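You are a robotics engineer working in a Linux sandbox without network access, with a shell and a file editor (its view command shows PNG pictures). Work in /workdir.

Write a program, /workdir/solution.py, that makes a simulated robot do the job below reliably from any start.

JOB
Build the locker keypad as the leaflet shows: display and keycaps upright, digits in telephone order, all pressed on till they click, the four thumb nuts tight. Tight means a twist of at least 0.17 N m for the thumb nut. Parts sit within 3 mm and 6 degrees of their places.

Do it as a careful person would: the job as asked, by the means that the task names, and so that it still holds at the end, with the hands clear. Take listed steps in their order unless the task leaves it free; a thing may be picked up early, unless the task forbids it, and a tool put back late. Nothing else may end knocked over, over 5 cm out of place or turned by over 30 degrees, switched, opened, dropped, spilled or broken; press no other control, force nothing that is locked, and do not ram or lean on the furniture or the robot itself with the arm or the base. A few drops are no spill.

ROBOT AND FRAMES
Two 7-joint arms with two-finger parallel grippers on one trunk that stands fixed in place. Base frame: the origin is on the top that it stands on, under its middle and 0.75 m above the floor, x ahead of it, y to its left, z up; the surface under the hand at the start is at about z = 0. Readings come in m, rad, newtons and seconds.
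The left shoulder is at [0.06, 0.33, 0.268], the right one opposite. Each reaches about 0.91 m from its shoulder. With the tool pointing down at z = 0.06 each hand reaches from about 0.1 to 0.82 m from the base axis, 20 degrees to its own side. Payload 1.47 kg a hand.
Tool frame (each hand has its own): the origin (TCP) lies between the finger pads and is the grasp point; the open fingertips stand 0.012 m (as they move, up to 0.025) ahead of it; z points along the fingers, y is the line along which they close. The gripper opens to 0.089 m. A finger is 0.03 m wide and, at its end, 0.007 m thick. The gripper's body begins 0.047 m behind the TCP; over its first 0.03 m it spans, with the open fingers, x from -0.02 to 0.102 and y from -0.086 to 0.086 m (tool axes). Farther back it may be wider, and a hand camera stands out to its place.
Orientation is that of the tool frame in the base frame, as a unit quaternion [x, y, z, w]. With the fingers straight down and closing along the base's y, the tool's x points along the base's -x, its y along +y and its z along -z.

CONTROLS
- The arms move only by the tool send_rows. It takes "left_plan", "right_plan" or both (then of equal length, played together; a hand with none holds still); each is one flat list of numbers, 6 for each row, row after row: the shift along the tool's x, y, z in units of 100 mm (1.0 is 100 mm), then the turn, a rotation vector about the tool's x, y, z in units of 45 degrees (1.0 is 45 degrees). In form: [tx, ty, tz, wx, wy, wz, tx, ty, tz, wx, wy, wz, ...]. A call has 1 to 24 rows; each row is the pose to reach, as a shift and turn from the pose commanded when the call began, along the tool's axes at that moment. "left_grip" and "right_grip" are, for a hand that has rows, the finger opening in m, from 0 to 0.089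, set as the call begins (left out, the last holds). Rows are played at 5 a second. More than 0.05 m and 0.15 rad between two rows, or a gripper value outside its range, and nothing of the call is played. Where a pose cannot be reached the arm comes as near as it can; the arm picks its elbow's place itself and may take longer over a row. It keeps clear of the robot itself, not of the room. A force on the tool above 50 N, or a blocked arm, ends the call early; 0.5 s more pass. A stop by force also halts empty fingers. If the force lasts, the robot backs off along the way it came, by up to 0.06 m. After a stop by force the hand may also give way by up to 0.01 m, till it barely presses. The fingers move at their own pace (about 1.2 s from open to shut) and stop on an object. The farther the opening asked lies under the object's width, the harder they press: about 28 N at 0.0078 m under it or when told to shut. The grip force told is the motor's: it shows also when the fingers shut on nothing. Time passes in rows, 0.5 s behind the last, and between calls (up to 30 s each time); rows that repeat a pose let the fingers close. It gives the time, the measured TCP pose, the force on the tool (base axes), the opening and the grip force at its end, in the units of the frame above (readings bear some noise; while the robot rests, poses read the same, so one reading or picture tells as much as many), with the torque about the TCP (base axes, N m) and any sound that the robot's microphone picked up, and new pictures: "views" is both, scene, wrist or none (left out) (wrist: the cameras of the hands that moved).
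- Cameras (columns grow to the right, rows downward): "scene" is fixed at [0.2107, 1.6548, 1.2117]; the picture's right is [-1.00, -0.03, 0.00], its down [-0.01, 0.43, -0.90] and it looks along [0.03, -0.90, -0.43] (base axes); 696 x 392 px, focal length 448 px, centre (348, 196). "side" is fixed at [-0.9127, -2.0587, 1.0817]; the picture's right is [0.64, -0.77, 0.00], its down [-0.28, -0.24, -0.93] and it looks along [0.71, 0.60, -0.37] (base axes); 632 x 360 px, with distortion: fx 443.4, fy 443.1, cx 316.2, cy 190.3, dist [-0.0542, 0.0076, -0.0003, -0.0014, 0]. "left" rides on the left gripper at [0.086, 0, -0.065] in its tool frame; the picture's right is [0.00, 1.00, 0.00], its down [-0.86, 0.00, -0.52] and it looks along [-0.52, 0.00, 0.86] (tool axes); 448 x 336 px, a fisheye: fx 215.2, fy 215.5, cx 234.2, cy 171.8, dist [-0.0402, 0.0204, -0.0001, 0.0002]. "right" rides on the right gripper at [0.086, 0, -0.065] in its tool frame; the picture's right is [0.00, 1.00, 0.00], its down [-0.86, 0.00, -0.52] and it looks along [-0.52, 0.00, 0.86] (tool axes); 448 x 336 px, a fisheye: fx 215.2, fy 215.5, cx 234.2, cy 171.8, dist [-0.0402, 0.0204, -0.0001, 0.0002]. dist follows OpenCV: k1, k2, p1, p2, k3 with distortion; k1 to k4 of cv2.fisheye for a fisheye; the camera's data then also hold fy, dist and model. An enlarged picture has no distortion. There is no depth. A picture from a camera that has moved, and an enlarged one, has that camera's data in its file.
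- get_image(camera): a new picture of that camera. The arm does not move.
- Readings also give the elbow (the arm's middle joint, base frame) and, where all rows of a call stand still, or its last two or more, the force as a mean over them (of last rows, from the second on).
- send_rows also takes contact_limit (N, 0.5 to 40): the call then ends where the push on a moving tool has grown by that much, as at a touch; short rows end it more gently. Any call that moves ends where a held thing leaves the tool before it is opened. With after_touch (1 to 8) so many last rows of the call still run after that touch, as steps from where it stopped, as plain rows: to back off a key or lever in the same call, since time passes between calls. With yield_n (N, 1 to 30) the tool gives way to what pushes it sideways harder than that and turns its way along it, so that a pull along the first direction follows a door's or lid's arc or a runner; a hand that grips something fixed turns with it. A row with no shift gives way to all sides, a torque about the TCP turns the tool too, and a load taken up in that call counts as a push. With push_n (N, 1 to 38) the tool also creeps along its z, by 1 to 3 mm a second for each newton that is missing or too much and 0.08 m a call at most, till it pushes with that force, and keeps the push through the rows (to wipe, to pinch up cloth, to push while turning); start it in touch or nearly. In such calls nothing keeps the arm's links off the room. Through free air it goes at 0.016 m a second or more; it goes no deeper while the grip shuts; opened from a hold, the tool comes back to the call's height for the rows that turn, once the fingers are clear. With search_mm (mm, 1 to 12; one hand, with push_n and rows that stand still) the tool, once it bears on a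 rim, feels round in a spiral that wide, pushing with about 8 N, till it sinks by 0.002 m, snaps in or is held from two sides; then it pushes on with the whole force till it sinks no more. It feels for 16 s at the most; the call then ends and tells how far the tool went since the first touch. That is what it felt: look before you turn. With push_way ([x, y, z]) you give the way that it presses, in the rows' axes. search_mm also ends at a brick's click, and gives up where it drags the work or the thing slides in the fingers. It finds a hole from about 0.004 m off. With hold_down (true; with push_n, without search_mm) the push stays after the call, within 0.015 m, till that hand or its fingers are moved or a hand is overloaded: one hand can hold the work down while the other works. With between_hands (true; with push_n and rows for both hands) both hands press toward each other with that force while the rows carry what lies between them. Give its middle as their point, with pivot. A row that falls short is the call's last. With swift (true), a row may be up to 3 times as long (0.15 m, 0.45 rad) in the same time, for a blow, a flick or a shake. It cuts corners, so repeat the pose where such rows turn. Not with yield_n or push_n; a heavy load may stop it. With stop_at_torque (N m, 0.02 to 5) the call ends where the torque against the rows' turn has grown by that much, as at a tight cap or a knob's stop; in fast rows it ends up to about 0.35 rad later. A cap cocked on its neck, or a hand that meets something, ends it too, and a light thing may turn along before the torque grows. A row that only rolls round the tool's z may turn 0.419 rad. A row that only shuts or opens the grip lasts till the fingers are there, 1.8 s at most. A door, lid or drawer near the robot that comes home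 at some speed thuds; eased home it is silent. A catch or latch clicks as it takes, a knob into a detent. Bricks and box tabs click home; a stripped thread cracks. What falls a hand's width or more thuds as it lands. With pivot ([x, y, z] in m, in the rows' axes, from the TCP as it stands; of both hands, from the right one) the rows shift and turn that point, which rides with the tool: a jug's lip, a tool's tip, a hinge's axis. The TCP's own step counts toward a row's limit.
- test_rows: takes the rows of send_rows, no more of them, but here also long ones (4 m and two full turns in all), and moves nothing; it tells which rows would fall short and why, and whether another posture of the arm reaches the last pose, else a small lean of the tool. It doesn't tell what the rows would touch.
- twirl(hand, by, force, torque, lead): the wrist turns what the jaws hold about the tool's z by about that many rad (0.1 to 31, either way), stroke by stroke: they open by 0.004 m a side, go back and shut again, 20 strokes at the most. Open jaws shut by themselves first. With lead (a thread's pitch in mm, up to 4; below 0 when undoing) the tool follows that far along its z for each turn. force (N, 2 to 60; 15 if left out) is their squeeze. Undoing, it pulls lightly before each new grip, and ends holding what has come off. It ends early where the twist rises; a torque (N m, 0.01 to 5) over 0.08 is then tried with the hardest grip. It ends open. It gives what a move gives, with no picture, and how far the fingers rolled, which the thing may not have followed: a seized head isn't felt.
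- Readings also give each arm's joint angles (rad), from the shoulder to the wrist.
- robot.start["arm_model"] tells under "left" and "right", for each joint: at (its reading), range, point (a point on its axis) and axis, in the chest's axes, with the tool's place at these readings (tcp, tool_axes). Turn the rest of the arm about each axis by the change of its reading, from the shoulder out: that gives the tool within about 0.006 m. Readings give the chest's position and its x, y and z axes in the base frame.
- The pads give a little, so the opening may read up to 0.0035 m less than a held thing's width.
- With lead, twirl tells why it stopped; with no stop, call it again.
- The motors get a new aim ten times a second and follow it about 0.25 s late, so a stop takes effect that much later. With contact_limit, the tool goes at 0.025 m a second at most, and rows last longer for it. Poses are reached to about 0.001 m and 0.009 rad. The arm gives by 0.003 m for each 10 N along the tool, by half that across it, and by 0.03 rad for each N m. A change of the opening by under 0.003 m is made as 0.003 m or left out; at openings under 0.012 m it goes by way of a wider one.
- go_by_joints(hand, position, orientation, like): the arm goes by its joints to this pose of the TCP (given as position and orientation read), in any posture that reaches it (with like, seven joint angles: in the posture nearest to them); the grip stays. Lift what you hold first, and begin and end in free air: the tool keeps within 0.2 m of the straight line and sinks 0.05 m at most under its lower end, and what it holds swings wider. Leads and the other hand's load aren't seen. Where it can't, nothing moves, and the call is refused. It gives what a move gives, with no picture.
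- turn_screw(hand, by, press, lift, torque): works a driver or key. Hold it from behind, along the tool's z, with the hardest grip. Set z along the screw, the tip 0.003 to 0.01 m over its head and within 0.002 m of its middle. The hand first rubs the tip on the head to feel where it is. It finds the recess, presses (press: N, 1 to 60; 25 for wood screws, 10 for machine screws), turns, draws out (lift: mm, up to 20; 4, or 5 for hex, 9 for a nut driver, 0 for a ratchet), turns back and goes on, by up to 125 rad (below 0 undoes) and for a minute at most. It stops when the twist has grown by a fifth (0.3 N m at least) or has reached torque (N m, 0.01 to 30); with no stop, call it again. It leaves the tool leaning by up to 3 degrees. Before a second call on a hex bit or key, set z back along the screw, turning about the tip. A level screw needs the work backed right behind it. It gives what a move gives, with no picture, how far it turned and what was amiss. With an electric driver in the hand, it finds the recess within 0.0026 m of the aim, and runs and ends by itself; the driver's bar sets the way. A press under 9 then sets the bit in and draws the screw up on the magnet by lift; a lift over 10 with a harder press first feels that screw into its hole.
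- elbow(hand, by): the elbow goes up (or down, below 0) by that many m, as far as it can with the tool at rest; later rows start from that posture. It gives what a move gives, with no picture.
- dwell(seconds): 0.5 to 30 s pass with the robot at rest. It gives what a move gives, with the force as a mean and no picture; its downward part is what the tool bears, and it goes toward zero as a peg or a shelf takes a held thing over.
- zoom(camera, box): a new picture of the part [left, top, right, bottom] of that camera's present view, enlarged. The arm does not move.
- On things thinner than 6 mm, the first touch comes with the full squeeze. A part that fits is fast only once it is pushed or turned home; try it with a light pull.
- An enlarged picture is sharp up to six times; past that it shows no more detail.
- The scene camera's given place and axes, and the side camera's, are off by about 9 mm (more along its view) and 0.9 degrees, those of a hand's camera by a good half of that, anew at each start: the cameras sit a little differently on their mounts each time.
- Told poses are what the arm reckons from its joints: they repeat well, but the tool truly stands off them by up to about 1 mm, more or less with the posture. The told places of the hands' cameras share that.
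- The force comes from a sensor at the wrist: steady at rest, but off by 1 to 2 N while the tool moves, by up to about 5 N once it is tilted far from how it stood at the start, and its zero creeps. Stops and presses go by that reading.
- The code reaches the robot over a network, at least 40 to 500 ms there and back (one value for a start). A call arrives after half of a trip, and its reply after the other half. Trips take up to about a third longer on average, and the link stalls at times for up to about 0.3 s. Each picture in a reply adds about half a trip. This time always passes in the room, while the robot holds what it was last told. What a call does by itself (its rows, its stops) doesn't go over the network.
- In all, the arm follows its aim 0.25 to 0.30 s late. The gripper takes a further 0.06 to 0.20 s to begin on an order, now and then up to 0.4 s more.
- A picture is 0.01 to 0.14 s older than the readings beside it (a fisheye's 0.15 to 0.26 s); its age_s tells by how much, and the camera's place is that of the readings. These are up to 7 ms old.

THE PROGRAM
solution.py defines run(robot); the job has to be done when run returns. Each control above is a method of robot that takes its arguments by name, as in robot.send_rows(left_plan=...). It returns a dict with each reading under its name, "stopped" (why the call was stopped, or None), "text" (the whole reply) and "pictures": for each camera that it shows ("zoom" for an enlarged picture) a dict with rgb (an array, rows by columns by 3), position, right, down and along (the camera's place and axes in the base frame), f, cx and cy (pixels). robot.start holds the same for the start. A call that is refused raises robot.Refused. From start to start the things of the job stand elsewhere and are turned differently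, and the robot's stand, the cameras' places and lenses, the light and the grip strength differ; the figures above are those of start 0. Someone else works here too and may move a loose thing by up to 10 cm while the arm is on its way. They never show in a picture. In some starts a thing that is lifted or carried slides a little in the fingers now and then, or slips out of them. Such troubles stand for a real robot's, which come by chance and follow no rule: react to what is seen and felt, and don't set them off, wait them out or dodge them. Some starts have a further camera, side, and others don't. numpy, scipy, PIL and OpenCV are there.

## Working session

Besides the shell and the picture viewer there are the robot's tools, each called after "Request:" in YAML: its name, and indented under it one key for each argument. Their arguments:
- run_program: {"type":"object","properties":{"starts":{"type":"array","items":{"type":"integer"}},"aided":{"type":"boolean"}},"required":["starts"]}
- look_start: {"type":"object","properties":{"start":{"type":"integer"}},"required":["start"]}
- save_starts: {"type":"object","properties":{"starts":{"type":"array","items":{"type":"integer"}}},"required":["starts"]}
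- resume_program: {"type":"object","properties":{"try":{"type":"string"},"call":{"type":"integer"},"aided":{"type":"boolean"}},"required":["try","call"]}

Start 0 reads:
t: 0.0
left_position: [0.3899, 0.0364, 0.3158]
left_orientation: [0.0, 1.0, 0.0, -0.001]
left_wrist_force: [0.0, 0.0, 0.0]
left_moment: [0.0, 0.0, 0.0]
left_opening: 0.0888
left_grip_force: 0.1
left_joint angles: [0.618, -0.127, 0.101, 1.929, 0.014, 1.342, -2.426]
left_elbow: [0.0689, 0.317, 0.565]
right_position: [0.3314, -0.3229, 0.3587]
right_orientation: [-0.001, 1.0, 0.0, 0.0]
right_wrist_force: [0.0, 0.0, 0.0]
right_moment: [0.0, 0.0, 0.0]
right_opening: 0.0888
right_grip_force: 0.1
right_joint angles: [1.035, -0.918, -0.562, 2.229, -0.443, 1.731, -2.548]
right_elbow: [-0.021, -0.5209, 0.481]
chest position: [0.0001, 0.0001, 0.2679]
chest axes: [[1.0, 0.0004, 0.0], [-0.0004, 1.0, 0.0], [0.0, 0.0, 1.0]]
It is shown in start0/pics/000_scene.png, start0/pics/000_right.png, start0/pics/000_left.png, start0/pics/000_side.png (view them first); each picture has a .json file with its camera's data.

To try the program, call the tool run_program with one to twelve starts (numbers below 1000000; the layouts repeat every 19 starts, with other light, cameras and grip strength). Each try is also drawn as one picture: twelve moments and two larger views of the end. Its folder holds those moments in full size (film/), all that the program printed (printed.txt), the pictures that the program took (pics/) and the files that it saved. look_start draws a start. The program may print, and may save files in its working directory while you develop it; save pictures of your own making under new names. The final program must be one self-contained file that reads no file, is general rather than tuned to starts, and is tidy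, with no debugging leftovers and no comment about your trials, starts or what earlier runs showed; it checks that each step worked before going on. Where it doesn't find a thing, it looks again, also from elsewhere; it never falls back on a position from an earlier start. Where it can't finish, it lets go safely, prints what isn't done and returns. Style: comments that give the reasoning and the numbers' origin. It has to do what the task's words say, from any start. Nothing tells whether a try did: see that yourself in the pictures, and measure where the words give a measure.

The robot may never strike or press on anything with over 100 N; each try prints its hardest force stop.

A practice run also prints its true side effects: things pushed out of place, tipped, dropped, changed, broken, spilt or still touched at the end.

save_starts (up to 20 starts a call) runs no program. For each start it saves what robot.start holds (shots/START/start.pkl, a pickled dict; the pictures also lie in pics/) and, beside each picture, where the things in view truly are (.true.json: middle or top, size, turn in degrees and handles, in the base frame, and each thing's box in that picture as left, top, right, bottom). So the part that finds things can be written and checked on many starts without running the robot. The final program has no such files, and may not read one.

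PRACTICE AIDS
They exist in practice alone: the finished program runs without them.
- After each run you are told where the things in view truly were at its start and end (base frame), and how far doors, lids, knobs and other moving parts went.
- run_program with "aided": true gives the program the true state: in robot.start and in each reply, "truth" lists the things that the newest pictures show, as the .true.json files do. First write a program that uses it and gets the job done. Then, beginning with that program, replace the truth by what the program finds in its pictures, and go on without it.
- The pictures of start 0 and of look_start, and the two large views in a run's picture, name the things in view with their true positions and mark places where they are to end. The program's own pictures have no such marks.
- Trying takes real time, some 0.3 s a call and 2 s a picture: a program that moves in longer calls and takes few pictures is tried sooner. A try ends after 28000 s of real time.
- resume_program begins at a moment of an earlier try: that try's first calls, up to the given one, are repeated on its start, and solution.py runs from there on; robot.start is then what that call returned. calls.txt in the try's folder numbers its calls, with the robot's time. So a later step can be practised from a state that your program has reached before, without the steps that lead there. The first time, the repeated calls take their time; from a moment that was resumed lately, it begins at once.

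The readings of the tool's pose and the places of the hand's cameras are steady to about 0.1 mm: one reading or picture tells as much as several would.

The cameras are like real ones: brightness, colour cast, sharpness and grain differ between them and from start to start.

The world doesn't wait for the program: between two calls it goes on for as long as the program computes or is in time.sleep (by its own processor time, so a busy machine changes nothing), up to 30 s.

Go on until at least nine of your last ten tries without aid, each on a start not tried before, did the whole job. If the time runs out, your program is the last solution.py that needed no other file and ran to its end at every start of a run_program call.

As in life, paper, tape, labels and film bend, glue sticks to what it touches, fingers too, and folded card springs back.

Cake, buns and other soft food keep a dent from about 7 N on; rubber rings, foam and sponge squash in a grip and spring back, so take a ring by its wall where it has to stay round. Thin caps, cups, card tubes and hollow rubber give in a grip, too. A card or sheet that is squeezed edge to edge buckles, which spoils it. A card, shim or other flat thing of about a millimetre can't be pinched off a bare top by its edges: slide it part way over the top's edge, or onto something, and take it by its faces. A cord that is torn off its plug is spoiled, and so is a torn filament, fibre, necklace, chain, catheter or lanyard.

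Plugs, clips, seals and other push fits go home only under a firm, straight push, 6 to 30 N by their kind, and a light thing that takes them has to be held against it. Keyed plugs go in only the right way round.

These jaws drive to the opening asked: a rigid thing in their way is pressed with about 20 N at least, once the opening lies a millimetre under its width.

```bash
cd /workdir; ls -laR . | head -60; nproc; free -g; python3 -V
```

```text
.:
total 16
drwxr-xr-x  4 agent agent 4096 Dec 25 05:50 .
drwxr-xr-x 22 root  root  4096 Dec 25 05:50 ..
drwxr-xr-x  2 agent agent 4096 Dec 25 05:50 pics
drwxr-xr-x  3 agent agent 4096 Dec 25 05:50 start0

./pics:
total 8
drwxr-xr-x 2 agent agent 4096 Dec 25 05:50 .
drwxr-xr-x 4 agent agent 4096 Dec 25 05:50 ..

./start0:
total 12
drwxr-xr-x 3 agent agent 4096 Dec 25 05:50 .
drwxr-xr-x 4 agent agent 4096 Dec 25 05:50 ..
drwxr-xr-x 2 agent agent 4096 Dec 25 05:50 pics

./start0/pics:
total 1196
drwxr-xr-x 2 agent agent   4096 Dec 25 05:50 .
drwxr-xr-x 3 agent agent   4096 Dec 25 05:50 ..
-rw-r--r-- 1 agent agent    272 Jan  1  1970 000_left.json
-rw-r--r-- 1 agent agent 214847 Jan  1  1970 000_left.png
-rw-r--r-- 1 agent agent    270 Jan  1  1970 000_right.json
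-rw-r--r-- 1 agent agent 215505 Jan  1  1970 000_right.png
-rw-r--r-- 1 agent agent    199 Jan  1  1970 000_scene.json
-rw-r--r-- 1 agent agent 428767 Jan  1  1970 000_scene.png
-rw-r--r-- 1 agent agent    278 Jan  1  1970 000_side.json
-rw-r--r-- 1 agent agent 334870 Jan  1  1970 000_side.png
2
               total        used        free      shared  buff/cache   available
Mem:               3           0           3           0           0           3
Swap:              0           0           0
Python 3.13.15
```

View /workdir/start0/pics/000_scene.png

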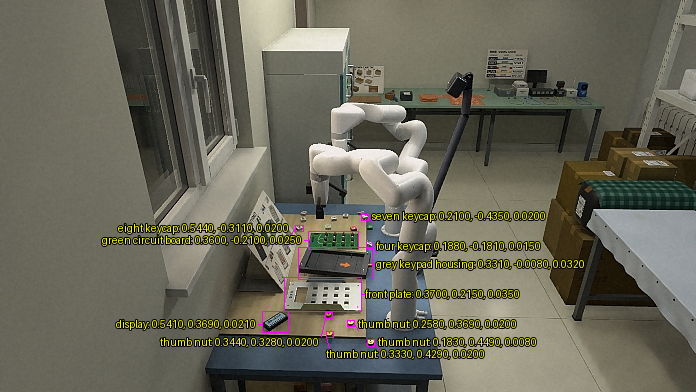

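View /workdir/start0/pics/000_right.png

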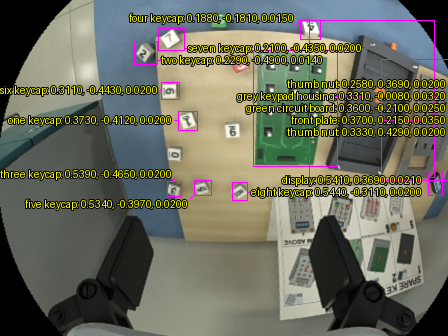

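View /workdir/start0/pics/000_left.png

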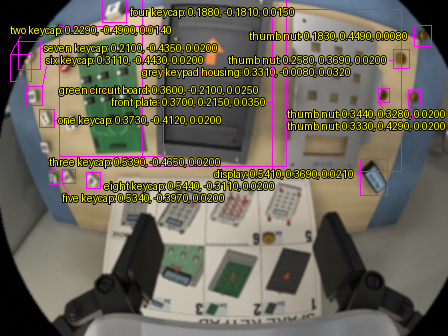

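View /workdir/start0/pics/000_side.png

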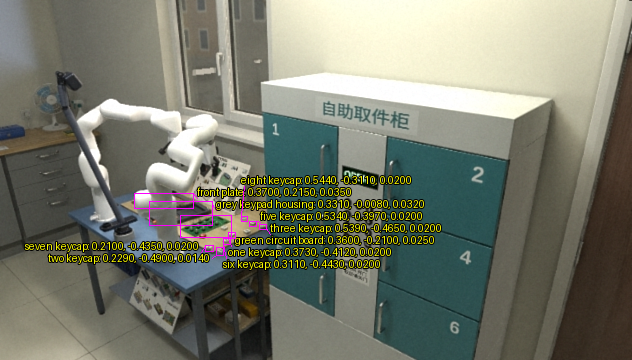

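Request:
save_starts:
  starts: [0,1,2,3,4,5,6,7,8,9,10,11,12,13,14,15,16,17,18]

```text
shots/0: start.pkl, pics/000_scene.true.json, pics/000_right.true.json, pics/000_left.true.json, pics/000_side.true.json
shots/1: start.pkl, pics/000_scene.true.json, pics/000_right.true.json, pics/000_left.true.json, pics/000_side.true.json
shots/2: start.pkl, pics/000_scene.true.json, pics/000_right.true.json, pics/000_left.true.json, pics/000_side.true.json
shots/3: start.pkl, pics/000_scene.true.json, pics/000_right.true.json, pics/000_left.true.json, pics/000_side.true.json
shots/4: start.pkl, pics/000_scene.true.json, pics/000_right.true.json, pics/000_left.true.json, pics/000_side.true.json
shots/5: start.pkl, pics/000_scene.true.json, pics/000_right.true.json, pics/000_left.true.json, pics/000_side.true.json
shots/6: start.pkl, pics/000_scene.true.json, pics/000_right.true.json, pics/000_left.true.json, pics/000_side.true.json
shots/7: start.pkl, pics/000_scene.true.json, pics/000_right.true.json, pics/000_left.true.json, pics/000_side.true.json
shots/8: start.pkl, pics/000_scene.true.json, pics/000_right.true.json, pics/000_left.true.json, pics/000_side.true.json
shots/9: start.pkl, pics/000_scene.true.json, pics/000_right.true.json, pics/000_left.true.json, pics/000_side.true.json
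shots/10: start.pkl, pics/000_scene.true.json, pics/000_right.true.json, pics/000_left.true.json, pics/000_side.true.json
shots/11: start.pkl, pics/000_scene.true.json, pics/000_right.true.json, pics/000_left.true.json, pics/000_side.true.json
shots/12: start.pkl, pics/000_scene.true.json, pics/000_right.true.json, pics/000_left.true.json, pics/000_side.true.json
shots/13: start.pkl, pics/000_scene.true.json, pics/000_right.true.json, pics/000_left.true.json, pics/000_side.true.json
shots/14: start.pkl, pics/000_scene.true.json, pics/000_right.true.json, pics/000_left.true.json, pics/000_side.true.json
shots/15: start.pkl, pics/000_scene.true.json, pics/000_right.true.json, pics/000_left.true.json, pics/000_side.true.json
shots/16: start.pkl, pics/000_scene.true.json, pics/000_right.true.json, pics/000_left.true.json, pics/000_side.true.json
shots/17: start.pkl, pics/000_scene.true.json, pics/000_right.true.json, pics/000_left.true.json, pics/000_side.true.json
shots/18: start.pkl, pics/000_scene.true.json, pics/000_right.true.json, pics/000_left.true.json, pics/000_side.true.json
```

```bash
cd /workdir; cat start0/pics/*.json; ls -R shots | head -40; pip list 2>/dev/null
```

```text
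{"position": [0.3036, 0.0363, 0.3809], "right": [0.0007, 1.0, -0.0003], "down": [0.8566, -0.0004, 0.516], "along": [0.516, -0.0005, -0.8566], "f": 215.2, "cx": 234.2, "cy": 171.8, "fy": 215.5, "dist": [-0.0402, 0.0204, -0.0001, 0.0002], "model": "fisheye", "age_s": 0.243}{"position": [0.2456, -0.3238, 0.4232], "right": [-0.0, 1.0, -0.0002], "down": [0.856, 0.0001, 0.5169], "along": [0.5169, -0.0002, -0.856], "f": 215.2, "cx": 234.2, "cy": 171.8, "fy": 215.5, "dist": [-0.0402, 0.0204, -0.0001, 0.0002], "model": "fisheye", "age_s": 0.198}{"position": [0.2107, 1.6548, 1.2117], "right": [-0.9996, -0.0284, 0.0], "down": [-0.0123, 0.4348, -0.9005], "along": [0.0256, -0.9001, -0.4349], "f": 448.2, "cx": 348.0, "cy": 196.0, "age_s": 0.034}{"position": [-0.9127, -2.0587, 1.0817], "right": [0.6439, -0.7651, 0.0], "down": [-0.28, -0.2356, -0.9307], "along": [0.7121, 0.5992, -0.3659], "f": 443.4, "cx": 316.2, "cy": 190.3, "fy": 443.1, "dist": [-0.0542, 0.0076, -0.0003, -0.0014, 0], "model": "radial", "age_s": 0.056}shots:
0
1
10
11
12
13
14
15
16
17
18
2
3
4
5
6
7
8
9

shots/0:
pics
start.pkl

shots/0/pics:
000_left.json
000_left.png
000_left.true.json
000_right.json
000_right.png
000_right.true.json
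000_scene.json
000_scene.png
000_scene.true.json
000_side.json
000_side.png
000_side.true.json

shots/1:
```

```bash
cd /workdir; cat > tr.py <<'E'
import json,sys,glob,pickle
for s in range(19):
    th={}
    for f in sorted(glob.glob(f'shots/{s}/pics/*.true.json')):
        for t in json.load(open(f))['things']:
            th[(t['name'],tuple(t['centre']))]=t
    d=pickle.load(open(f'shots/{s}/start.pkl','rb'))
    print('==',s,d['left_position'],d['right_position'],d['chest position'],list(d['pictures']), [ (d['pictures'][c]['f'],d['pictures'][c]['rgb'].shape) for c in ('left','right')])
    for t in th.values():
        print('   %-22s'%t['name'],t['centre'],t['size'],t['yaw'],t['tilt'],t['foot_top_z'],{k:v for k,v in t.items() if k not in('name','centre','size','yaw','tilt','foot_top_z','box')} or '')
E
python3 tr.py
```

```text
== 0 [0.3899, 0.0364, 0.3158] [0.3314, -0.3229, 0.3587] [0.0001, 0.0001, 0.2679] ['scene', 'right', 'left', 'side'] [(215.2, (336, 448, 3)), (215.2, (336, 448, 3))]
   grey keypad housing    [0.331, -0.008, 0.032] [0.17, 0.316, 0.04] 83.0 0 [0.012, 0.052] 
   green circuit board    [0.36, -0.21, 0.025] [0.136, 0.24, 0.026] -90.0 0 [0.012, 0.038] 
   front plate            [0.37, 0.215, 0.035] [0.17, 0.3, 0.03] -90.0 0 [0.02, 0.05] 
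   display                [0.541, 0.369, 0.021] [0.09, 0.04, 0.018] -131.0 0 [0.012, 0.03] 
   thumb nut              [0.183, 0.449, 0.008] [0.025, 0.024, 0.015] 80.0 180 [0.0, 0.015] 
   thumb nut              [0.258, 0.369, 0.02] [0.025, 0.024, 0.015] 10.0 0 [0.012, 0.027] 
   thumb nut              [0.344, 0.328, 0.02] [0.025, 0.024, 0.015] 161.0 0 [0.012, 0.027] 
   thumb nut              [0.333, 0.429, 0.02] [0.025, 0.024, 0.015] -45.0 0 [0.012, 0.027] 
   one keycap             [0.373, -0.412, 0.02] [0.028, 0.028, 0.017] -75.0 0 [0.012, 0.029] 
   two keycap             [0.229, -0.49, 0.014] [0.028, 0.028, 0.017] 40.0 27 [0.0, 0.028] 
   three keycap           [0.539, -0.465, 0.02] [0.028, 0.028, 0.017] -111.0 0 [0.012, 0.029] 
   four keycap            [0.188, -0.181, 0.015] [0.028, 0.028, 0.017] -85.0 33 [0.0, 0.029] 
   five keycap            [0.534, -0.397, 0.02] [0.028, 0.028, 0.017] -163.0 0 [0.012, 0.029] 
   six keycap             [0.311, -0.443, 0.02] [0.028, 0.028, 0.017] -4.0 0 [0.012, 0.029] 
   seven keycap           [0.21, -0.435, 0.02] [0.028, 0.028, 0.017] 119.0 0 [0.012, 0.029] 
   eight keycap           [0.544, -0.311, 0.02] [0.028, 0.028, 0.017] 40.0 0 [0.012, 0.029] 
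== 1 [0.4057, 0.2228, 0.2983] [0.4392, -0.1468, 0.2719] [-0.0001, -0.0001, 0.268] ['scene', 'right', 'left', 'side'] [(215.2, (336, 448, 3)), (215.2, (336, 448, 3))]
   grey keypad housing    [0.37, 0.18, 0.032] [0.17, 0.316, 0.04] -90.0 0 [0.012, 0.052] 
   green circuit board    [0.36, -0.01, 0.025] [0.136, 0.24, 0.026] -90.0 0 [0.012, 0.038] 
   front plate            [0.37, 0.415, 0.035] [0.17, 0.3, 0.03] -90.0 0 [0.02, 0.05] 
   display                [0.472, 0.611, 0.021] [0.09, 0.04, 0.018] 130.0 0 [0.012, 0.03] 
   thumb nut              [0.161, 0.454, 0.008] [0.025, 0.024, 0.015] -119.0 0 [0.0, 0.015] 
   thumb nut              [0.164, 0.503, 0.008] [0.025, 0.024, 0.015] -39.0 0 [0.0, 0.015] 
   thumb nut              [0.312, 0.579, 0.02] [0.025, 0.024, 0.015] -97.0 0 [0.012, 0.027] 
   thumb nut              [0.16, 0.61, 0.008] [0.025, 0.024, 0.015] 115.0 0 [0.0, 0.015] 
   one keycap             [0.374, -0.134, 0.02] [0.028, 0.028, 0.017] 31.0 0 [0.012, 0.029] 
   two keycap             [0.176, -0.272, 0.008] [0.028, 0.028, 0.017] 5.0 0 [0.0, 0.017] 
   three keycap           [0.532, -0.076, 0.02] [0.028, 0.028, 0.017] 170.0 0 [0.012, 0.029] 
   four keycap            [0.317, -0.164, 0.02] [0.028, 0.028, 0.017] 115.0 0 [0.012, 0.029] 
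   five keycap            [0.55, -0.215, 0.02] [0.028, 0.028, 0.017] 82.0 0 [0.012, 0.029] 
   six keycap             [0.204, -0.223, 0.02] [0.028, 0.028, 0.017] 105.0 0 [0.012, 0.029] 
   seven keycap           [0.275, -0.289, 0.008] [0.028, 0.028, 0.017] -78.0 0 [0.0, 0.017] 
   eight keycap           [0.445, -0.171, 0.02] [0.028, 0.028, 0.017] -74.0 0 [0.012, 0.029] 
== 2 [0.4469, 0.1197, 0.254] [0.4827, -0.313, 0.2544] [0.0001, 0.0, 0.2679] ['scene', 'right', 'left', 'side'] [(215.2, (336, 448, 3)), (215.2, (336, 448, 3))]
   grey keypad housing    [0.37, 0.08, 0.032] [0.17, 0.316, 0.04] -90.0 0 [0.012, 0.052] 
   green circuit board    [0.36, -0.11, 0.025] [0.136, 0.24, 0.026] -90.0 0 [0.012, 0.038] 
   front plate            [0.37, 0.315, 0.035] [0.17, 0.3, 0.03] -90.0 0 [0.02, 0.05] 
   display                [0.524, 0.542, 0.019] [0.09, 0.04, 0.018] -141.0 13 [0.0, 0.037] 
   thumb nut              [0.19, 0.301, 0.01] [0.025, 0.024, 0.015] 89.0 35 [-0.004, 0.023] 
   thumb nut              [0.184, 0.361, 0.008] [0.025, 0.024, 0.015] 61.0 0 [0.0, 0.015] 
   thumb nut              [0.308, 0.201, 0.02] [0.025, 0.024, 0.015] -113.0 0 [0.012, 0.027] 
   thumb nut              [0.213, 0.452, 0.02] [0.025, 0.024, 0.015] 76.0 0 [0.012, 0.027] 
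   one keycap             [0.428, -0.294, 0.02] [0.028, 0.028, 0.017] -41.0 0 [0.012, 0.029] 
   two keycap             [0.171, -0.187, 0.008] [0.028, 0.028, 0.017] 175.0 0 [0.0, 0.017] 
   three keycap           [0.543, -0.238, 0.02] [0.028, 0.028, 0.017] 63.0 0 [0.012, 0.029] 
   four keycap            [0.249, -0.388, 0.008] [0.028, 0.028, 0.017] 94.0 0 [0.0, 0.017] 
   five keycap            [0.436, -0.361, 0.02] [0.028, 0.028, 0.017] 168.0 0 [0.012, 0.029] 
   six keycap             [0.306, -0.378, 0.017] [0.028, 0.028, 0.017] 19.0 33 [0.0, 0.034] 
   seven keycap           [0.168, 0.034, 0.008] [0.028, 0.028, 0.017] -52.0 0 [0.0, 0.017] 
   eight keycap           [0.49, -0.303, 0.02] [0.028, 0.028, 0.017] -77.0 0 [0.012, 0.029] 
== 3 [0.383, 0.0827, 0.3336] [0.3838, -0.2585, 0.3393] [-0.0, 0.0001, 0.2682] ['scene', 'right', 'left', 'side'] [(215.2, (336, 448, 3)), (215.2, (336, 448, 3))]
   grey keypad housing    [0.37, 0.08, 0.032] [0.17, 0.316, 0.04] -90.0 0 [0.012, 0.052] 
   green circuit board    [0.36, -0.11, 0.025] [0.136, 0.24, 0.026] -90.0 0 [0.012, 0.038] 
   front plate            [0.37, 0.315, 0.035] [0.17, 0.3, 0.03] -90.0 0 [0.02, 0.05] 
   display                [0.396, 0.536, 0.02] [0.09, 0.04, 0.018] 63.0 13 [0.0, 0.04] 
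   thumb nut              [0.176, 0.303, 0.008] [0.025, 0.024, 0.015] -88.0 0 [0.0, 0.015] 
   thumb nut              [0.228, 0.461, 0.02] [0.025, 0.024, 0.015] -152.0 0 [0.012, 0.027] 
   thumb nut              [0.179, 0.251, 0.008] [0.025, 0.024, 0.015] -43.0 0 [0.0, 0.015] 
   thumb nut              [0.268, 0.512, 0.02] [0.025, 0.024, 0.015] -156.0 0 [0.012, 0.027] 
   one keycap             [0.517, -0.301, 0.02] [0.028, 0.028, 0.017] 34.0 0 [0.012, 0.029] 
   two keycap             [0.296, -0.357, 0.02] [0.028, 0.028, 0.017] -76.0 0 [0.012, 0.029] 
   three keycap           [0.411, -0.27, 0.02] [0.028, 0.028, 0.017] 112.0 0 [0.012, 0.029] 
   four keycap            [0.206, -0.279, 0.02] [0.028, 0.028, 0.017] 83.0 0 [0.012, 0.029] 
   five keycap            [0.489, -0.381, 0.015] [0.028, 0.028, 0.017] -1.0 33 [0.0, 0.029] 
   six keycap             [0.263, -0.299, 0.02] [0.028, 0.028, 0.017] -34.0 0 [0.012, 0.029] 
   seven keycap           [0.328, -0.225, 0.02] [0.028, 0.028, 0.017] -87.0 0 [0.012, 0.029] 
   eight keycap           [0.559, -0.208, 0.02] [0.028, 0.028, 0.017] 123.0 0 [0.012, 0.029] 
== 4 [0.3575, 0.1599, 0.3456] [0.4444, -0.1309, 0.2763] [0.0001, 0.0002, 0.2681] ['scene', 'right', 'left', 'side'] [(215.2, (336, 448, 3)), (215.2, (336, 448, 3))]
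   grey keypad housing    [0.37, 0.18, 0.032] [0.17, 0.316, 0.04] -90.0 0 [0.012, 0.052] 
   green circuit board    [0.36, -0.01, 0.025] [0.136, 0.24, 0.026] -90.0 0 [0.012, 0.038] 
   front plate            [0.37, 0.415, 0.035] [0.17, 0.3, 0.03] -90.0 0 [0.02, 0.05] 
   display                [0.568, 0.569, 0.021] [0.09, 0.04, 0.018] -83.0 0 [0.012, 0.03] 
   thumb nut              [0.164, 0.27, 0.008] [0.025, 0.024, 0.015] -168.0 0 [0.0, 0.015] 
   thumb nut              [0.178, 0.415, 0.008] [0.025, 0.024, 0.015] -132.0 0 [0.0, 0.015] 
   thumb nut              [0.174, 0.487, 0.008] [0.025, 0.024, 0.015] -70.0 0 [0.0, 0.015] 
   thumb nut              [0.162, 0.599, 0.008] [0.025, 0.024, 0.015] -96.0 0 [0.0, 0.015] 
   one keycap             [0.535, -0.125, 0.02] [0.028, 0.028, 0.017] 155.0 0 [0.012, 0.029] 
   two keycap             [0.224, -0.203, 0.02] [0.028, 0.028, 0.017] 116.0 0 [0.012, 0.029] 
   three keycap           [0.36, -0.252, 0.02] [0.028, 0.028, 0.017] 44.0 0 [0.012, 0.029] 
   four keycap            [0.184, -0.042, 0.015] [0.028, 0.028, 0.017] -44.0 21 [0.0, 0.03] 
   five keycap            [0.512, -0.191, 0.02] [0.028, 0.028, 0.017] 145.0 0 [0.012, 0.029] 
   six keycap             [0.171, -0.179, 0.008] [0.028, 0.028, 0.017] 95.0 0 [0.0, 0.017] 
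   seven keycap           [0.275, -0.288, 0.008] [0.028, 0.028, 0.017] 175.0 0 [0.0, 0.017] 
   eight keycap           [0.547, -0.285, 0.014] [0.028, 0.028, 0.017] 170.0 30 [0.0, 0.028] 
== 5 [0.3719, 0.1239, 0.339] [0.4183, -0.1975, 0.3056] [-0.0, 0.0, 0.268] ['scene', 'right', 'left', 'side'] [(215.2, (336, 448, 3)), (215.2, (336, 448, 3))]
   grey keypad housing    [0.37, 0.08, 0.032] [0.17, 0.316, 0.04] -90.0 0 [0.012, 0.052] 
   green circuit board    [0.36, -0.11, 0.025] [0.136, 0.24, 0.026] -90.0 0 [0.012, 0.038] 
   front plate            [0.37, 0.315, 0.035] [0.17, 0.3, 0.03] -90.0 0 [0.02, 0.05] 
   display                [0.488, 0.436, 0.021] [0.09, 0.04, 0.018] -5.0 0 [0.012, 0.03] 
   thumb nut              [0.168, 0.499, 0.008] [0.025, 0.024, 0.015] -119.0 0 [0.0, 0.015] 
   thumb nut              [0.326, 0.494, 0.02] [0.025, 0.024, 0.015] 82.0 0 [0.012, 0.027] 
   thumb nut              [0.177, 0.255, 0.012] [0.025, 0.024, 0.015] 88.0 90 [-0.004, 0.027] 
   thumb nut              [0.169, 0.427, 0.008] [0.025, 0.024, 0.015] -38.0 0 [0.0, 0.015] 
   one keycap             [0.397, -0.335, 0.02] [0.028, 0.028, 0.017] 124.0 0 [0.012, 0.029] 
   two keycap             [0.311, -0.384, 0.014] [0.028, 0.028, 0.017] -173.0 31 [0.0, 0.029] 
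   three keycap           [0.558, -0.353, 0.02] [0.028, 0.028, 0.017] 71.0 0 [0.012, 0.029] 
   four keycap            [0.249, -0.215, 0.02] [0.028, 0.028, 0.017] -145.0 0 [0.012, 0.029] 
   five keycap            [0.489, -0.327, 0.02] [0.028, 0.028, 0.017] 0.0 0 [0.012, 0.029] 
   six keycap             [0.179, 0.048, 0.008] [0.028, 0.028, 0.017] 24.0 0 [0.0, 0.017] 
   seven keycap           [0.168, -0.22, 0.008] [0.028, 0.028, 0.017] 173.0 0 [0.0, 0.017] 
   eight keycap           [0.524, -0.232, 0.02] [0.028, 0.028, 0.017] -29.0 0 [0.012, 0.029] 
== 6 [0.523, -0.0043, 0.2536] [0.4107, -0.4628, 0.3503] [0.0001, 0.0, 0.268] ['scene', 'right', 'left', 'side'] [(215.2, (336, 448, 3)), (215.2, (336, 448, 3))]
   grey keypad housing    [0.37, -0.07, 0.032] [0.17, 0.316, 0.04] -90.0 0 [0.012, 0.052] 
   green circuit board    [0.36, -0.26, 0.025] [0.136, 0.24, 0.026] -90.0 0 [0.012, 0.038] 
   front plate            [0.37, 0.165, 0.035] [0.17, 0.3, 0.03] -90.0 0 [0.02, 0.05] 
   display                [0.354, 0.342, 0.021] [0.09, 0.04, 0.018] -101.0 0 [0.012, 0.03] 
   one keycap             [0.523, -0.467, 0.02] [0.028, 0.028, 0.017] -173.0 0 [0.012, 0.029] 
   two keycap             [0.185, -0.491, 0.014] [0.028, 0.028, 0.017] -170.0 29 [0.0, 0.028] 
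   three keycap           [0.517, -0.397, 0.02] [0.028, 0.028, 0.017] -37.0 0 [0.012, 0.029] 
   four keycap            [0.345, -0.472, 0.02] [0.028, 0.028, 0.017] -26.0 0 [0.012, 0.029] 
   five keycap            [0.552, -0.54, 0.008] [0.028, 0.028, 0.017] -176.0 0 [0.0, 0.017] 
   six keycap             [0.28, -0.507, 0.02] [0.028, 0.028, 0.017] 175.0 0 [0.012, 0.029] 
   seven keycap           [0.202, -0.262, 0.02] [0.028, 0.028, 0.017] -26.0 0 [0.012, 0.029] 
   eight keycap           [0.419, -0.393, 0.02] [0.028, 0.028, 0.017] -73.0 0 [0.012, 0.029] 
   nine keycap            [0.402, -0.465, 0.02] [0.028, 0.028, 0.017] -19.0 0 [0.012, 0.029] 
   clear keycap           [0.233, -0.48, 0.02] [0.028, 0.028, 0.017] 72.0 0 [0.012, 0.029] 
   zero keycap            [0.522, -0.315, 0.02] [0.028, 0.028, 0.017] -119.0 0 [0.012, 0.029] 
   okay keycap            [0.191, -0.361, 0.015] [0.028, 0.028, 0.017] 91.0 39 [0.0, 0.031] 
== 7 [0.3852, 0.0717, 0.3018] [0.4001, -0.3386, 0.3009] [-0.0, 0.0001, 0.268] ['scene', 'right', 'left', 'side'] [(215.2, (336, 448, 3)), (215.2, (336, 448, 3))]
   grey keypad housing    [0.37, -0.02, 0.032] [0.17, 0.316, 0.04] -90.0 0 [0.012, 0.052] 
   green circuit board    [0.36, -0.21, 0.025] [0.136, 0.24, 0.026] -90.0 0 [0.012, 0.038] 
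   front plate            [0.37, 0.215, 0.035] [0.17, 0.3, 0.03] -90.0 0 [0.02, 0.05] 
   display                [0.404, 0.376, 0.021] [0.09, 0.04, 0.018] 80.0 0 [0.012, 0.03] 
   thumb nut              [0.301, 0.403, 0.02] [0.025, 0.024, 0.015] -160.0 0 [0.012, 0.027] 
   thumb nut              [0.322, 0.349, 0.02] [0.025, 0.024, 0.015] 109.0 0 [0.012, 0.027] 
   thumb nut              [0.162, 0.221, 0.008] [0.025, 0.024, 0.015] -110.0 0 [0.0, 0.015] 
   thumb nut              [0.175, 0.354, 0.008] [0.025, 0.024, 0.015] -17.0 0 [0.0, 0.015] 
   one keycap             [0.489, -0.361, 0.02] [0.028, 0.028, 0.017] -79.0 0 [0.012, 0.029] 
   two keycap             [0.179, -0.377, 0.008] [0.028, 0.028, 0.017] 95.0 0 [0.0, 0.017] 
   three keycap           [0.422, -0.489, 0.008] [0.028, 0.028, 0.017] 154.0 0 [0.0, 0.017] 
   four keycap            [0.207, -0.44, 0.02] [0.028, 0.028, 0.017] -169.0 0 [0.012, 0.029] 
   five keycap            [0.414, -0.325, 0.02] [0.028, 0.028, 0.017] -113.0 0 [0.012, 0.029] 
   six keycap             [0.307, -0.335, 0.02] [0.028, 0.028, 0.017] 162.0 0 [0.012, 0.029] 
   seven keycap           [0.207, -0.32, 0.02] [0.028, 0.028, 0.017] -127.0 0 [0.012, 0.029] 
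   eight keycap           [0.566, -0.325, 0.02] [0.028, 0.028, 0.017] -151.0 0 [0.012, 0.029] 
== 8 [0.3757, 0.2699, 0.3307] [0.4911, -0.1023, 0.261] [-0.0, 0.0002, 0.2678] ['scene', 'right', 'left', 'side'] [(215.2, (336, 448, 3)), (215.2, (336, 448, 3))]
   grey keypad housing    [0.345, 0.215, 0.032] [0.17, 0.316, 0.04] 94.0 0 [0.012, 0.052] 
   green circuit board    [0.36, -0.01, 0.025] [0.136, 0.24, 0.026] -90.0 0 [0.012, 0.038] 
   front plate            [0.37, 0.415, 0.035] [0.17, 0.3, 0.03] -90.0 0 [0.02, 0.05] 
   display                [0.402, 0.582, 0.021] [0.09, 0.04, 0.018] -152.0 0 [0.012, 0.03] 
   thumb nut              [0.167, 0.55, 0.008] [0.025, 0.024, 0.015] -5.0 0 [0.0, 0.015] 
   thumb nut              [0.173, 0.477, 0.008] [0.025, 0.024, 0.015] -44.0 0 [0.0, 0.015] 
   thumb nut              [0.259, 0.534, 0.02] [0.025, 0.024, 0.015] -19.0 0 [0.012, 0.027] 
   thumb nut              [0.249, 0.61, 0.02] [0.025, 0.024, 0.015] -144.0 0 [0.012, 0.027] 
   one keycap             [0.396, -0.184, 0.02] [0.028, 0.028, 0.017] -85.0 0 [0.012, 0.029] 
   two keycap             [0.196, -0.286, 0.008] [0.028, 0.028, 0.017] 7.0 0 [0.0, 0.017] 
   three keycap           [0.464, -0.125, 0.02] [0.028, 0.028, 0.017] -87.0 0 [0.012, 0.029] 
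   four keycap            [0.318, -0.179, 0.02] [0.028, 0.028, 0.017] -64.0 0 [0.012, 0.029] 
   five keycap            [0.54, -0.153, 0.02] [0.028, 0.028, 0.017] -166.0 0 [0.012, 0.029] 
   six keycap             [0.32, -0.113, 0.02] [0.028, 0.028, 0.017] 166.0 0 [0.012, 0.029] 
   seven keycap           [0.18, -0.133, 0.008] [0.028, 0.028, 0.017] -107.0 0 [0.0, 0.017] 
   eight keycap           [0.529, -0.087, 0.02] [0.028, 0.028, 0.017] 136.0 0 [0.012, 0.029] 
== 9 [0.454, 0.0892, 0.2686] [0.486, -0.3851, 0.2814] [-0.0001, 0.0, 0.2679] ['scene', 'right', 'left', 'side'] [(215.2, (336, 448, 3)), (215.2, (336, 448, 3))]
   grey keypad housing    [0.37, 0.08, 0.032] [0.17, 0.316, 0.04] -90.0 0 [0.012, 0.052] 
< truncated lines 156-168 >
...8, 0.028, 0.017] -173.0 0 [0.0, 0.017] 
   seven keycap           [0.206, -0.231, 0.02] [0.028, 0.028, 0.017] 160.0 0 [0.012, 0.029] 
   eight keycap           [0.55, -0.313, 0.02] [0.028, 0.028, 0.017] -41.0 0 [0.012, 0.029] 
== 10 [0.46, 0.0464, 0.2339] [0.3708, -0.2772, 0.3338] [0.0, -0.0001, 0.2678] ['scene', 'right', 'left', 'side'] [(215.2, (336, 448, 3)), (215.2, (336, 448, 3))]
   grey keypad housing    [0.37, -0.02, 0.032] [0.17, 0.316, 0.04] -90.0 0 [0.012, 0.052] 
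   green circuit board    [0.36, -0.21, 0.025] [0.136, 0.24, 0.026] -90.0 0 [0.012, 0.038] 
   front plate            [0.37, 0.215, 0.035] [0.17, 0.3, 0.03] -90.0 0 [0.02, 0.05] 
   display                [0.501, 0.362, 0.021] [0.09, 0.04, 0.018] 52.0 0 [0.012, 0.03] 
   thumb nut              [0.215, 0.392, 0.02] [0.025, 0.024, 0.015] 80.0 0 [0.012, 0.027] 
   thumb nut              [0.172, 0.181, 0.008] [0.025, 0.024, 0.015] -127.0 0 [0.0, 0.015] 
   thumb nut              [0.337, 0.443, 0.008] [0.025, 0.024, 0.015] 0.0 0 [0.0, 0.015] 
   thumb nut              [0.287, 0.402, 0.02] [0.025, 0.024, 0.015] 43.0 0 [0.012, 0.027] 
   one keycap             [0.429, -0.448, 0.02] [0.028, 0.028, 0.017] 23.0 0 [0.012, 0.029] 
   two keycap             [0.309, -0.387, 0.02] [0.028, 0.028, 0.017] -20.0 0 [0.012, 0.029] 
   three keycap           [0.356, -0.487, 0.008] [0.028, 0.028, 0.017] -5.0 0 [0.0, 0.017] 
   four keycap            [0.305, -0.482, 0.014] [0.028, 0.028, 0.017] 1.0 31 [0.0, 0.029] 
   five keycap            [0.514, -0.391, 0.02] [0.028, 0.028, 0.017] 30.0 0 [0.012, 0.029] 
   six keycap             [0.231, -0.336, 0.02] [0.028, 0.028, 0.017] 78.0 0 [0.012, 0.029] 
   seven keycap           [0.294, -0.323, 0.02] [0.028, 0.028, 0.017] -169.0 0 [0.012, 0.029] 
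   eight keycap           [0.523, -0.31, 0.02] [0.028, 0.028, 0.017] -76.0 0 [0.012, 0.029] 
== 11 [0.3789, 0.0965, 0.3099] [0.3551, -0.1653, 0.3254] [0.0001, -0.0001, 0.2679] ['scene', 'right', 'left', 'side'] [(215.2, (336, 448, 3)), (215.2, (336, 448, 3))]
   grey keypad housing    [0.37, 0.08, 0.032] [0.17, 0.316, 0.04] -90.0 0 [0.012, 0.052] 
   green circuit board    [0.36, -0.11, 0.025] [0.136, 0.24, 0.026] -90.0 0 [0.012, 0.038] 
   front plate            [0.37, 0.315, 0.035] [0.17, 0.3, 0.03] -90.0 0 [0.02, 0.05] 
   display                [0.521, 0.477, 0.021] [0.09, 0.04, 0.018] 21.0 0 [0.012, 0.03] 
   thumb nut              [0.157, 0.525, 0.008] [0.025, 0.024, 0.015] 94.0 180 [0.0, 0.015] 
   thumb nut              [0.21, 0.431, 0.02] [0.025, 0.024, 0.015] -153.0 0 [0.012, 0.027] 
   thumb nut              [0.296, 0.546, 0.008] [0.025, 0.024, 0.015] 144.0 0 [0.0, 0.015] 
   thumb nut              [0.325, 0.449, 0.02] [0.025, 0.024, 0.015] 116.0 0 [0.012, 0.027] 
   one keycap             [0.557, -0.281, 0.02] [0.028, 0.028, 0.017] 25.0 0 [0.012, 0.029] 
   two keycap             [0.184, -0.208, 0.015] [0.028, 0.028, 0.017] -137.0 20 [0.0, 0.029] 
   three keycap           [0.509, -0.173, 0.02] [0.028, 0.028, 0.017] -177.0 0 [0.012, 0.029] 
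   four keycap            [0.205, -0.274, 0.02] [0.028, 0.028, 0.017] -157.0 0 [0.012, 0.029] 
   five keycap            [0.5, -0.365, 0.02] [0.028, 0.028, 0.017] -172.0 0 [0.012, 0.029] 
   six keycap             [0.257, -0.326, 0.02] [0.028, 0.028, 0.017] -80.0 0 [0.012, 0.029] 
   seven keycap           [0.321, -0.305, 0.02] [0.028, 0.028, 0.017] -144.0 0 [0.012, 0.029] 
   eight keycap           [0.403, -0.39, 0.008] [0.028, 0.028, 0.017] 117.0 0 [0.0, 0.017] 
== 12 [0.4196, 0.1938, 0.2603] [0.3671, -0.1362, 0.348] [0.0, -0.0001, 0.2681] ['scene', 'right', 'left', 'side'] [(215.2, (336, 448, 3)), (215.2, (336, 448, 3))]
   grey keypad housing    [0.37, 0.18, 0.032] [0.17, 0.316, 0.04] -90.0 0 [0.012, 0.052] 
   green circuit board    [0.36, -0.01, 0.025] [0.136, 0.24, 0.026] -90.0 0 [0.012, 0.038] 
   front plate            [0.37, 0.415, 0.035] [0.17, 0.3, 0.03] -90.0 0 [0.02, 0.05] 
   display                [0.513, 0.644, 0.018] [0.09, 0.04, 0.018] 117.0 11 [0.0, 0.037] 
   thumb nut              [0.177, 0.36, 0.008] [0.025, 0.024, 0.015] 25.0 0 [0.0, 0.015] 
   thumb nut              [0.17, 0.61, 0.008] [0.025, 0.024, 0.015] -118.0 0 [0.0, 0.015] 
   thumb nut              [0.184, 0.453, 0.008] [0.025, 0.024, 0.015] -22.0 0 [0.0, 0.015] 
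   thumb nut              [0.281, 0.595, 0.02] [0.025, 0.024, 0.015] 66.0 0 [0.012, 0.027] 
   one keycap             [0.465, -0.121, 0.02] [0.028, 0.028, 0.017] -48.0 0 [0.012, 0.029] 
   two keycap             [0.188, -0.059, 0.015] [0.028, 0.028, 0.017] 93.0 32 [0.0, 0.029] 
   three keycap           [0.57, -0.063, 0.02] [0.028, 0.028, 0.017] 147.0 0 [0.012, 0.029] 
   four keycap            [0.282, -0.195, 0.02] [0.028, 0.028, 0.017] -6.0 0 [0.012, 0.029] 
   five keycap            [0.474, -0.289, 0.008] [0.028, 0.028, 0.017] 94.0 0 [0.0, 0.017] 
   six keycap             [0.169, 0.13, 0.008] [0.028, 0.028, 0.017] 94.0 0 [0.0, 0.017] 
   seven keycap           [0.264, -0.135, 0.02] [0.028, 0.028, 0.017] -41.0 0 [0.012, 0.029] 
   eight keycap           [0.517, -0.129, 0.02] [0.028, 0.028, 0.017] 115.0 0 [0.012, 0.029] 
== 13 [0.3858, 0.0676, 0.3385] [0.4239, -0.388, 0.314] [0.0, -0.0002, 0.2679] ['scene', 'right', 'left', 'side'] [(215.2, (336, 448, 3)), (215.2, (336, 448, 3))]
   grey keypad housing    [0.37, -0.02, 0.032] [0.17, 0.316, 0.04] -90.0 0 [0.012, 0.052] 
   green circuit board    [0.36, -0.21, 0.025] [0.136, 0.24, 0.026] -90.0 0 [0.012, 0.038] 
   front plate            [0.37, 0.215, 0.035] [0.17, 0.3, 0.03] -90.0 0 [0.02, 0.05] 
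   display                [0.441, 0.422, 0.021] [0.09, 0.04, 0.018] 89.0 0 [0.012, 0.03] 
   thumb nut              [0.233, 0.445, 0.008] [0.025, 0.024, 0.015] 129.0 0 [0.0, 0.015] 
   thumb nut              [0.162, 0.41, 0.008] [0.025, 0.024, 0.015] 21.0 0 [0.0, 0.015] 
   thumb nut              [0.282, 0.344, 0.02] [0.025, 0.024, 0.015] 177.0 0 [0.012, 0.027] 
   thumb nut              [0.172, 0.157, 0.008] [0.025, 0.024, 0.015] 48.0 0 [0.0, 0.015] 
   one keycap             [0.38, -0.339, 0.02] [0.028, 0.028, 0.017] -30.0 0 [0.012, 0.029] 
   two keycap             [0.179, -0.387, 0.008] [0.028, 0.028, 0.017] -69.0 0 [0.0, 0.017] 
   three keycap           [0.384, -0.432, 0.02] [0.028, 0.028, 0.017] -135.0 0 [0.012, 0.029] 
   four keycap            [0.272, -0.443, 0.02] [0.028, 0.028, 0.017] 107.0 0 [0.012, 0.029] 
   five keycap            [0.452, -0.406, 0.02] [0.028, 0.028, 0.017] -166.0 0 [0.012, 0.029] 
   six keycap             [0.242, -0.375, 0.02] [0.028, 0.028, 0.017] -92.0 0 [0.012, 0.029] 
   seven keycap           [0.169, -0.124, 0.008] [0.028, 0.028, 0.017] 11.0 0 [0.0, 0.017] 
   eight keycap           [0.518, -0.484, 0.014] [0.028, 0.028, 0.017] 85.0 29 [0.0, 0.028] 
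== 14 [0.5059, -0.0046, 0.2605] [0.4444, -0.4616, 0.2656] [0.0001, -0.0002, 0.268] ['scene', 'right', 'left', 'side'] [(215.2, (336, 448, 3)), (215.2, (336, 448, 3))]
   grey keypad housing    [0.37, -0.02, 0.032] [0.17, 0.316, 0.04] -90.0 0 [0.012, 0.052] 
   green circuit board    [0.36, -0.21, 0.025] [0.136, 0.24, 0.026] -90.0 0 [0.012, 0.038] 
   front plate            [0.37, 0.215, 0.035] [0.17, 0.3, 0.03] -90.0 0 [0.02, 0.05] 
   display                [0.385, 0.432, 0.021] [0.09, 0.04, 0.018] -98.0 15 [0.0, 0.041] 
   thumb nut              [0.202, 0.369, 0.02] [0.025, 0.024, 0.015] 2.0 0 [0.012, 0.027] 
   thumb nut              [0.332, 0.344, 0.02] [0.025, 0.024, 0.015] 111.0 0 [0.012, 0.027] 
   one keycap             [0.555, -0.35, 0.02] [0.028, 0.028, 0.017] -103.0 0 [0.012, 0.029] 
   two keycap             [0.284, -0.391, 0.02] [0.028, 0.028, 0.017] 171.0 0 [0.012, 0.029] 
   three keycap           [0.514, -0.446, 0.02] [0.028, 0.028, 0.017] 83.0 0 [0.012, 0.029] 
   four keycap            [0.177, -0.419, 0.014] [0.028, 0.028, 0.017] 81.0 90 [0.0, 0.028] 
   five keycap            [0.382, -0.316, 0.02] [0.028, 0.028, 0.017] -61.0 0 [0.012, 0.029] 
   six keycap             [0.215, -0.319, 0.02] [0.028, 0.028, 0.017] 48.0 0 [0.012, 0.029] 
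   seven keycap           [0.328, -0.325, 0.02] [0.028, 0.028, 0.017] -87.0 0 [0.012, 0.029] 
   eight keycap           [0.489, -0.38, 0.02] [0.028, 0.028, 0.017] 79.0 0 [0.012, 0.029] 
   nine keycap            [0.565, -0.288, 0.02] [0.028, 0.028, 0.017] 142.0 0 [0.012, 0.029] 
   clear keycap           [0.181, -0.368, 0.014] [0.028, 0.028, 0.017] 57.0 28 [0.0, 0.028] 
== 15 [0.4608, -0.0316, 0.3127] [0.3616, -0.3793, 0.3622] [0.0001, 0.0003, 0.268] ['scene', 'right', 'left', 'side'] [(215.2, (336, 448, 3)), (215.2, (336, 448, 3))]
   grey keypad housing    [0.37, -0.07, 0.032] [0.17, 0.316, 0.04] -90.0 0 [0.012, 0.052] 
   green circuit board    [0.36, -0.26, 0.025] [0.136, 0.24, 0.026] -90.0 0 [0.012, 0.038] 
   front plate            [0.37, 0.165, 0.035] [0.17, 0.3, 0.03] -90.0 0 [0.02, 0.05] 
   display                [0.505, 0.362, 0.021] [0.09, 0.04, 0.018] 107.0 0 [0.012, 0.03] 
   thumb nut              [0.19, 0.316, 0.01] [0.025, 0.024, 0.015] 143.0 34 [-0.006, 0.026] 
   thumb nut              [0.166, 0.226, 0.008] [0.025, 0.024, 0.015] 163.0 0 [0.0, 0.015] 
   thumb nut              [0.264, 0.349, 0.02] [0.025, 0.024, 0.015] -150.0 0 [0.012, 0.027] 
   thumb nut              [0.171, 0.377, 0.008] [0.025, 0.024, 0.015] 166.0 0 [0.0, 0.015] 
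   one keycap             [0.527, -0.467, 0.02] [0.028, 0.028, 0.017] -173.0 0 [0.012, 0.029] 
   two keycap             [0.242, -0.362, 0.02] [0.028, 0.028, 0.017] 169.0 0 [0.012, 0.029] 
   three keycap           [0.403, -0.47, 0.02] [0.028, 0.028, 0.017] 78.0 0 [0.012, 0.029] 
   four keycap            [0.17, -0.438, 0.008] [0.028, 0.028, 0.017] 105.0 0 [0.0, 0.017] 
   five keycap            [0.525, -0.317, 0.02] [0.028, 0.028, 0.017] -178.0 0 [0.012, 0.029] 
   six keycap             [0.293, -0.374, 0.02] [0.028, 0.028, 0.017] 92.0 0 [0.012, 0.029] 
   seven keycap           [0.19, -0.277, 0.015] [0.028, 0.028, 0.017] 93.0 37 [0.0, 0.03] 
   eight keycap           [0.544, -0.516, 0.02] [0.028, 0.028, 0.017] -119.0 0 [0.012, 0.029] 
== 16 [0.3473, 0.1807, 0.3371] [0.3747, -0.1142, 0.3156] [-0.0, 0.0, 0.268] ['scene', 'right', 'left', 'side'] [(215.2, (336, 448, 3)), (215.2, (336, 448, 3))]
   grey keypad housing    [0.37, 0.18, 0.032] [0.17, 0.316, 0.04] -90.0 0 [0.012, 0.052] 
   green circuit board    [0.36, -0.01, 0.025] [0.136, 0.24, 0.026] -90.0 0 [0.012, 0.038] 
   front plate            [0.37, 0.415, 0.035] [0.17, 0.3, 0.03] -90.0 0 [0.02, 0.05] 
   display                [0.485, 0.583, 0.021] [0.09, 0.04, 0.018] 9.0 0 [0.012, 0.03] 
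   thumb nut              [0.183, 0.516, 0.008] [0.025, 0.024, 0.015] 128.0 0 [0.0, 0.015] 
   thumb nut              [0.208, 0.666, 0.008] [0.025, 0.024, 0.015] 0.0 180 [0.0, 0.015] 
   thumb nut              [0.167, 0.446, 0.008] [0.025, 0.024, 0.015] 55.0 0 [0.0, 0.015] 
   thumb nut              [0.267, 0.644, 0.008] [0.025, 0.024, 0.015] -84.0 0 [0.0, 0.015] 
   one keycap             [0.444, -0.168, 0.02] [0.028, 0.028, 0.017] -156.0 0 [0.012, 0.029] 
   two keycap             [0.235, -0.156, 0.02] [0.028, 0.028, 0.017] 89.0 0 [0.012, 0.029] 
   three keycap           [0.559, -0.194, 0.02] [0.028, 0.028, 0.017] -6.0 0 [0.012, 0.029] 
   four keycap            [0.169, -0.264, 0.008] [0.028, 0.028, 0.017] -81.0 0 [0.0, 0.017] 
   five keycap            [0.404, -0.223, 0.02] [0.028, 0.028, 0.017] 56.0 0 [0.012, 0.029] 
   six keycap             [0.186, -0.065, 0.015] [0.028, 0.028, 0.017] 167.0 33 [0.0, 0.029] 
   seven keycap           [0.344, -0.181, 0.02] [0.028, 0.028, 0.017] 32.0 0 [0.012, 0.029] 
   eight keycap           [0.534, -0.142, 0.02] [0.028, 0.028, 0.017] -116.0 0 [0.012, 0.029] 
== 17 [0.3758, 0.1091, 0.3447] [0.4311, -0.168, 0.281] [-0.0001, 0.0, 0.268] ['scene', 'right', 'left', 'side'] [(215.2, (336, 448, 3)), (215.2, (336, 448, 3))]
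   grey keypad housing    [0.37, 0.08, 0.032] [0.17, 0.316, 0.04] -90.0 0 [0.012, 0.052] 
   green circuit board    [0.36, -0.11, 0.025] [0.136, 0.24, 0.026] -90.0 0 [0.012, 0.038] 
   front plate            [0.37, 0.315, 0.035] [0.17, 0.3, 0.03] -90.0 0 [0.02, 0.05] 
   display                [0.425, 0.54, 0.019] [0.09, 0.04, 0.018] 109.0 12 [0.0, 0.038] 
   thumb nut              [0.278, 0.545, 0.008] [0.025, 0.024, 0.015] -40.0 0 [0.0, 0.015] 
   thumb nut              [0.206, 0.488, 0.02] [0.025, 0.024, 0.015] -175.0 0 [0.012, 0.027] 
   thumb nut              [0.323, 0.486, 0.02] [0.025, 0.024, 0.015] 135.0 0 [0.012, 0.027] 
   thumb nut              [0.207, 0.433, 0.02] [0.025, 0.024, 0.015] 61.0 0 [0.012, 0.027] 
   one keycap             [0.545, -0.331, 0.02] [0.028, 0.028, 0.017] -59.0 0 [0.012, 0.029] 
   two keycap             [0.19, -0.311, 0.015] [0.028, 0.028, 0.017] -1.0 36 [0.0, 0.03] 
   three keycap           [0.377, -0.3, 0.02] [0.028, 0.028, 0.017] -115.0 0 [0.012, 0.029] 
   four keycap            [0.179, -0.147, 0.008] [0.028, 0.028, 0.017] 93.0 0 [0.0, 0.017] 
   five keycap            [0.536, -0.17, 0.02] [0.028, 0.028, 0.017] 74.0 0 [0.012, 0.029] 
   six keycap             [0.18, -0.073, 0.014] [0.028, 0.028, 0.017] -108.0 25 [0.0, 0.027] 
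   seven keycap           [0.31, -0.266, 0.02] [0.028, 0.028, 0.017] -136.0 0 [0.012, 0.029] 
   eight keycap           [0.478, -0.341, 0.02] [0.028, 0.028, 0.017] 69.0 0 [0.012, 0.029] 
== 18 [0.3894, 0.25, 0.3011] [0.4801, -0.1184, 0.2599] [-0.0001, -0.0001, 0.268] ['scene', 'right', 'left', 'side'] [(215.2, (336, 448, 3)), (215.2, (336, 448, 3))]
   grey keypad housing    [0.37, 0.18, 0.032] [0.17, 0.316, 0.04] -90.0 0 [0.012, 0.052] 
   green circuit board    [0.36, -0.01, 0.025] [0.136, 0.24, 0.026] -90.0 0 [0.012, 0.038] 
   front plate            [0.37, 0.415, 0.035] [0.17, 0.3, 0.03] -90.0 0 [0.02, 0.05] 
   display                [0.566, 0.593, 0.021] [0.09, 0.04, 0.018] -73.0 0 [0.012, 0.03] 
   thumb nut              [0.164, 0.614, 0.008] [0.025, 0.024, 0.015] 103.0 0 [0.0, 0.015] 
   thumb nut              [0.187, 0.485, 0.008] [0.025, 0.024, 0.015] -85.0 0 [0.0, 0.015] 
   thumb nut              [0.237, 0.584, 0.02] [0.025, 0.024, 0.015] -76.0 0 [0.012, 0.027] 
   thumb nut              [0.187, 0.397, 0.008] [0.025, 0.024, 0.015] -113.0 0 [0.0, 0.015] 
   one keycap             [0.462, -0.288, 0.014] [0.028, 0.028, 0.017] -110.0 28 [0.0, 0.028] 
   two keycap             [0.344, -0.125, 0.02] [0.028, 0.028, 0.017] 58.0 0 [0.012, 0.029] 
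   three keycap           [0.552, -0.113, 0.02] [0.028, 0.028, 0.017] 19.0 0 [0.012, 0.029] 
   four keycap            [0.255, -0.175, 0.02] [0.028, 0.028, 0.017] 36.0 0 [0.012, 0.029] 
   five keycap            [0.515, -0.196, 0.02] [0.028, 0.028, 0.017] 67.0 0 [0.012, 0.029] 
   six keycap             [0.337, -0.256, 0.02] [0.028, 0.028, 0.017] -64.0 0 [0.012, 0.029] 
   seven keycap           [0.179, -0.177, 0.008] [0.028, 0.028, 0.017] 102.0 0 [0.0, 0.017] 
   eight keycap           [0.351, -0.181, 0.02] [0.028, 0.028, 0.017] 41.0 0 [0.012, 0.029] 
```

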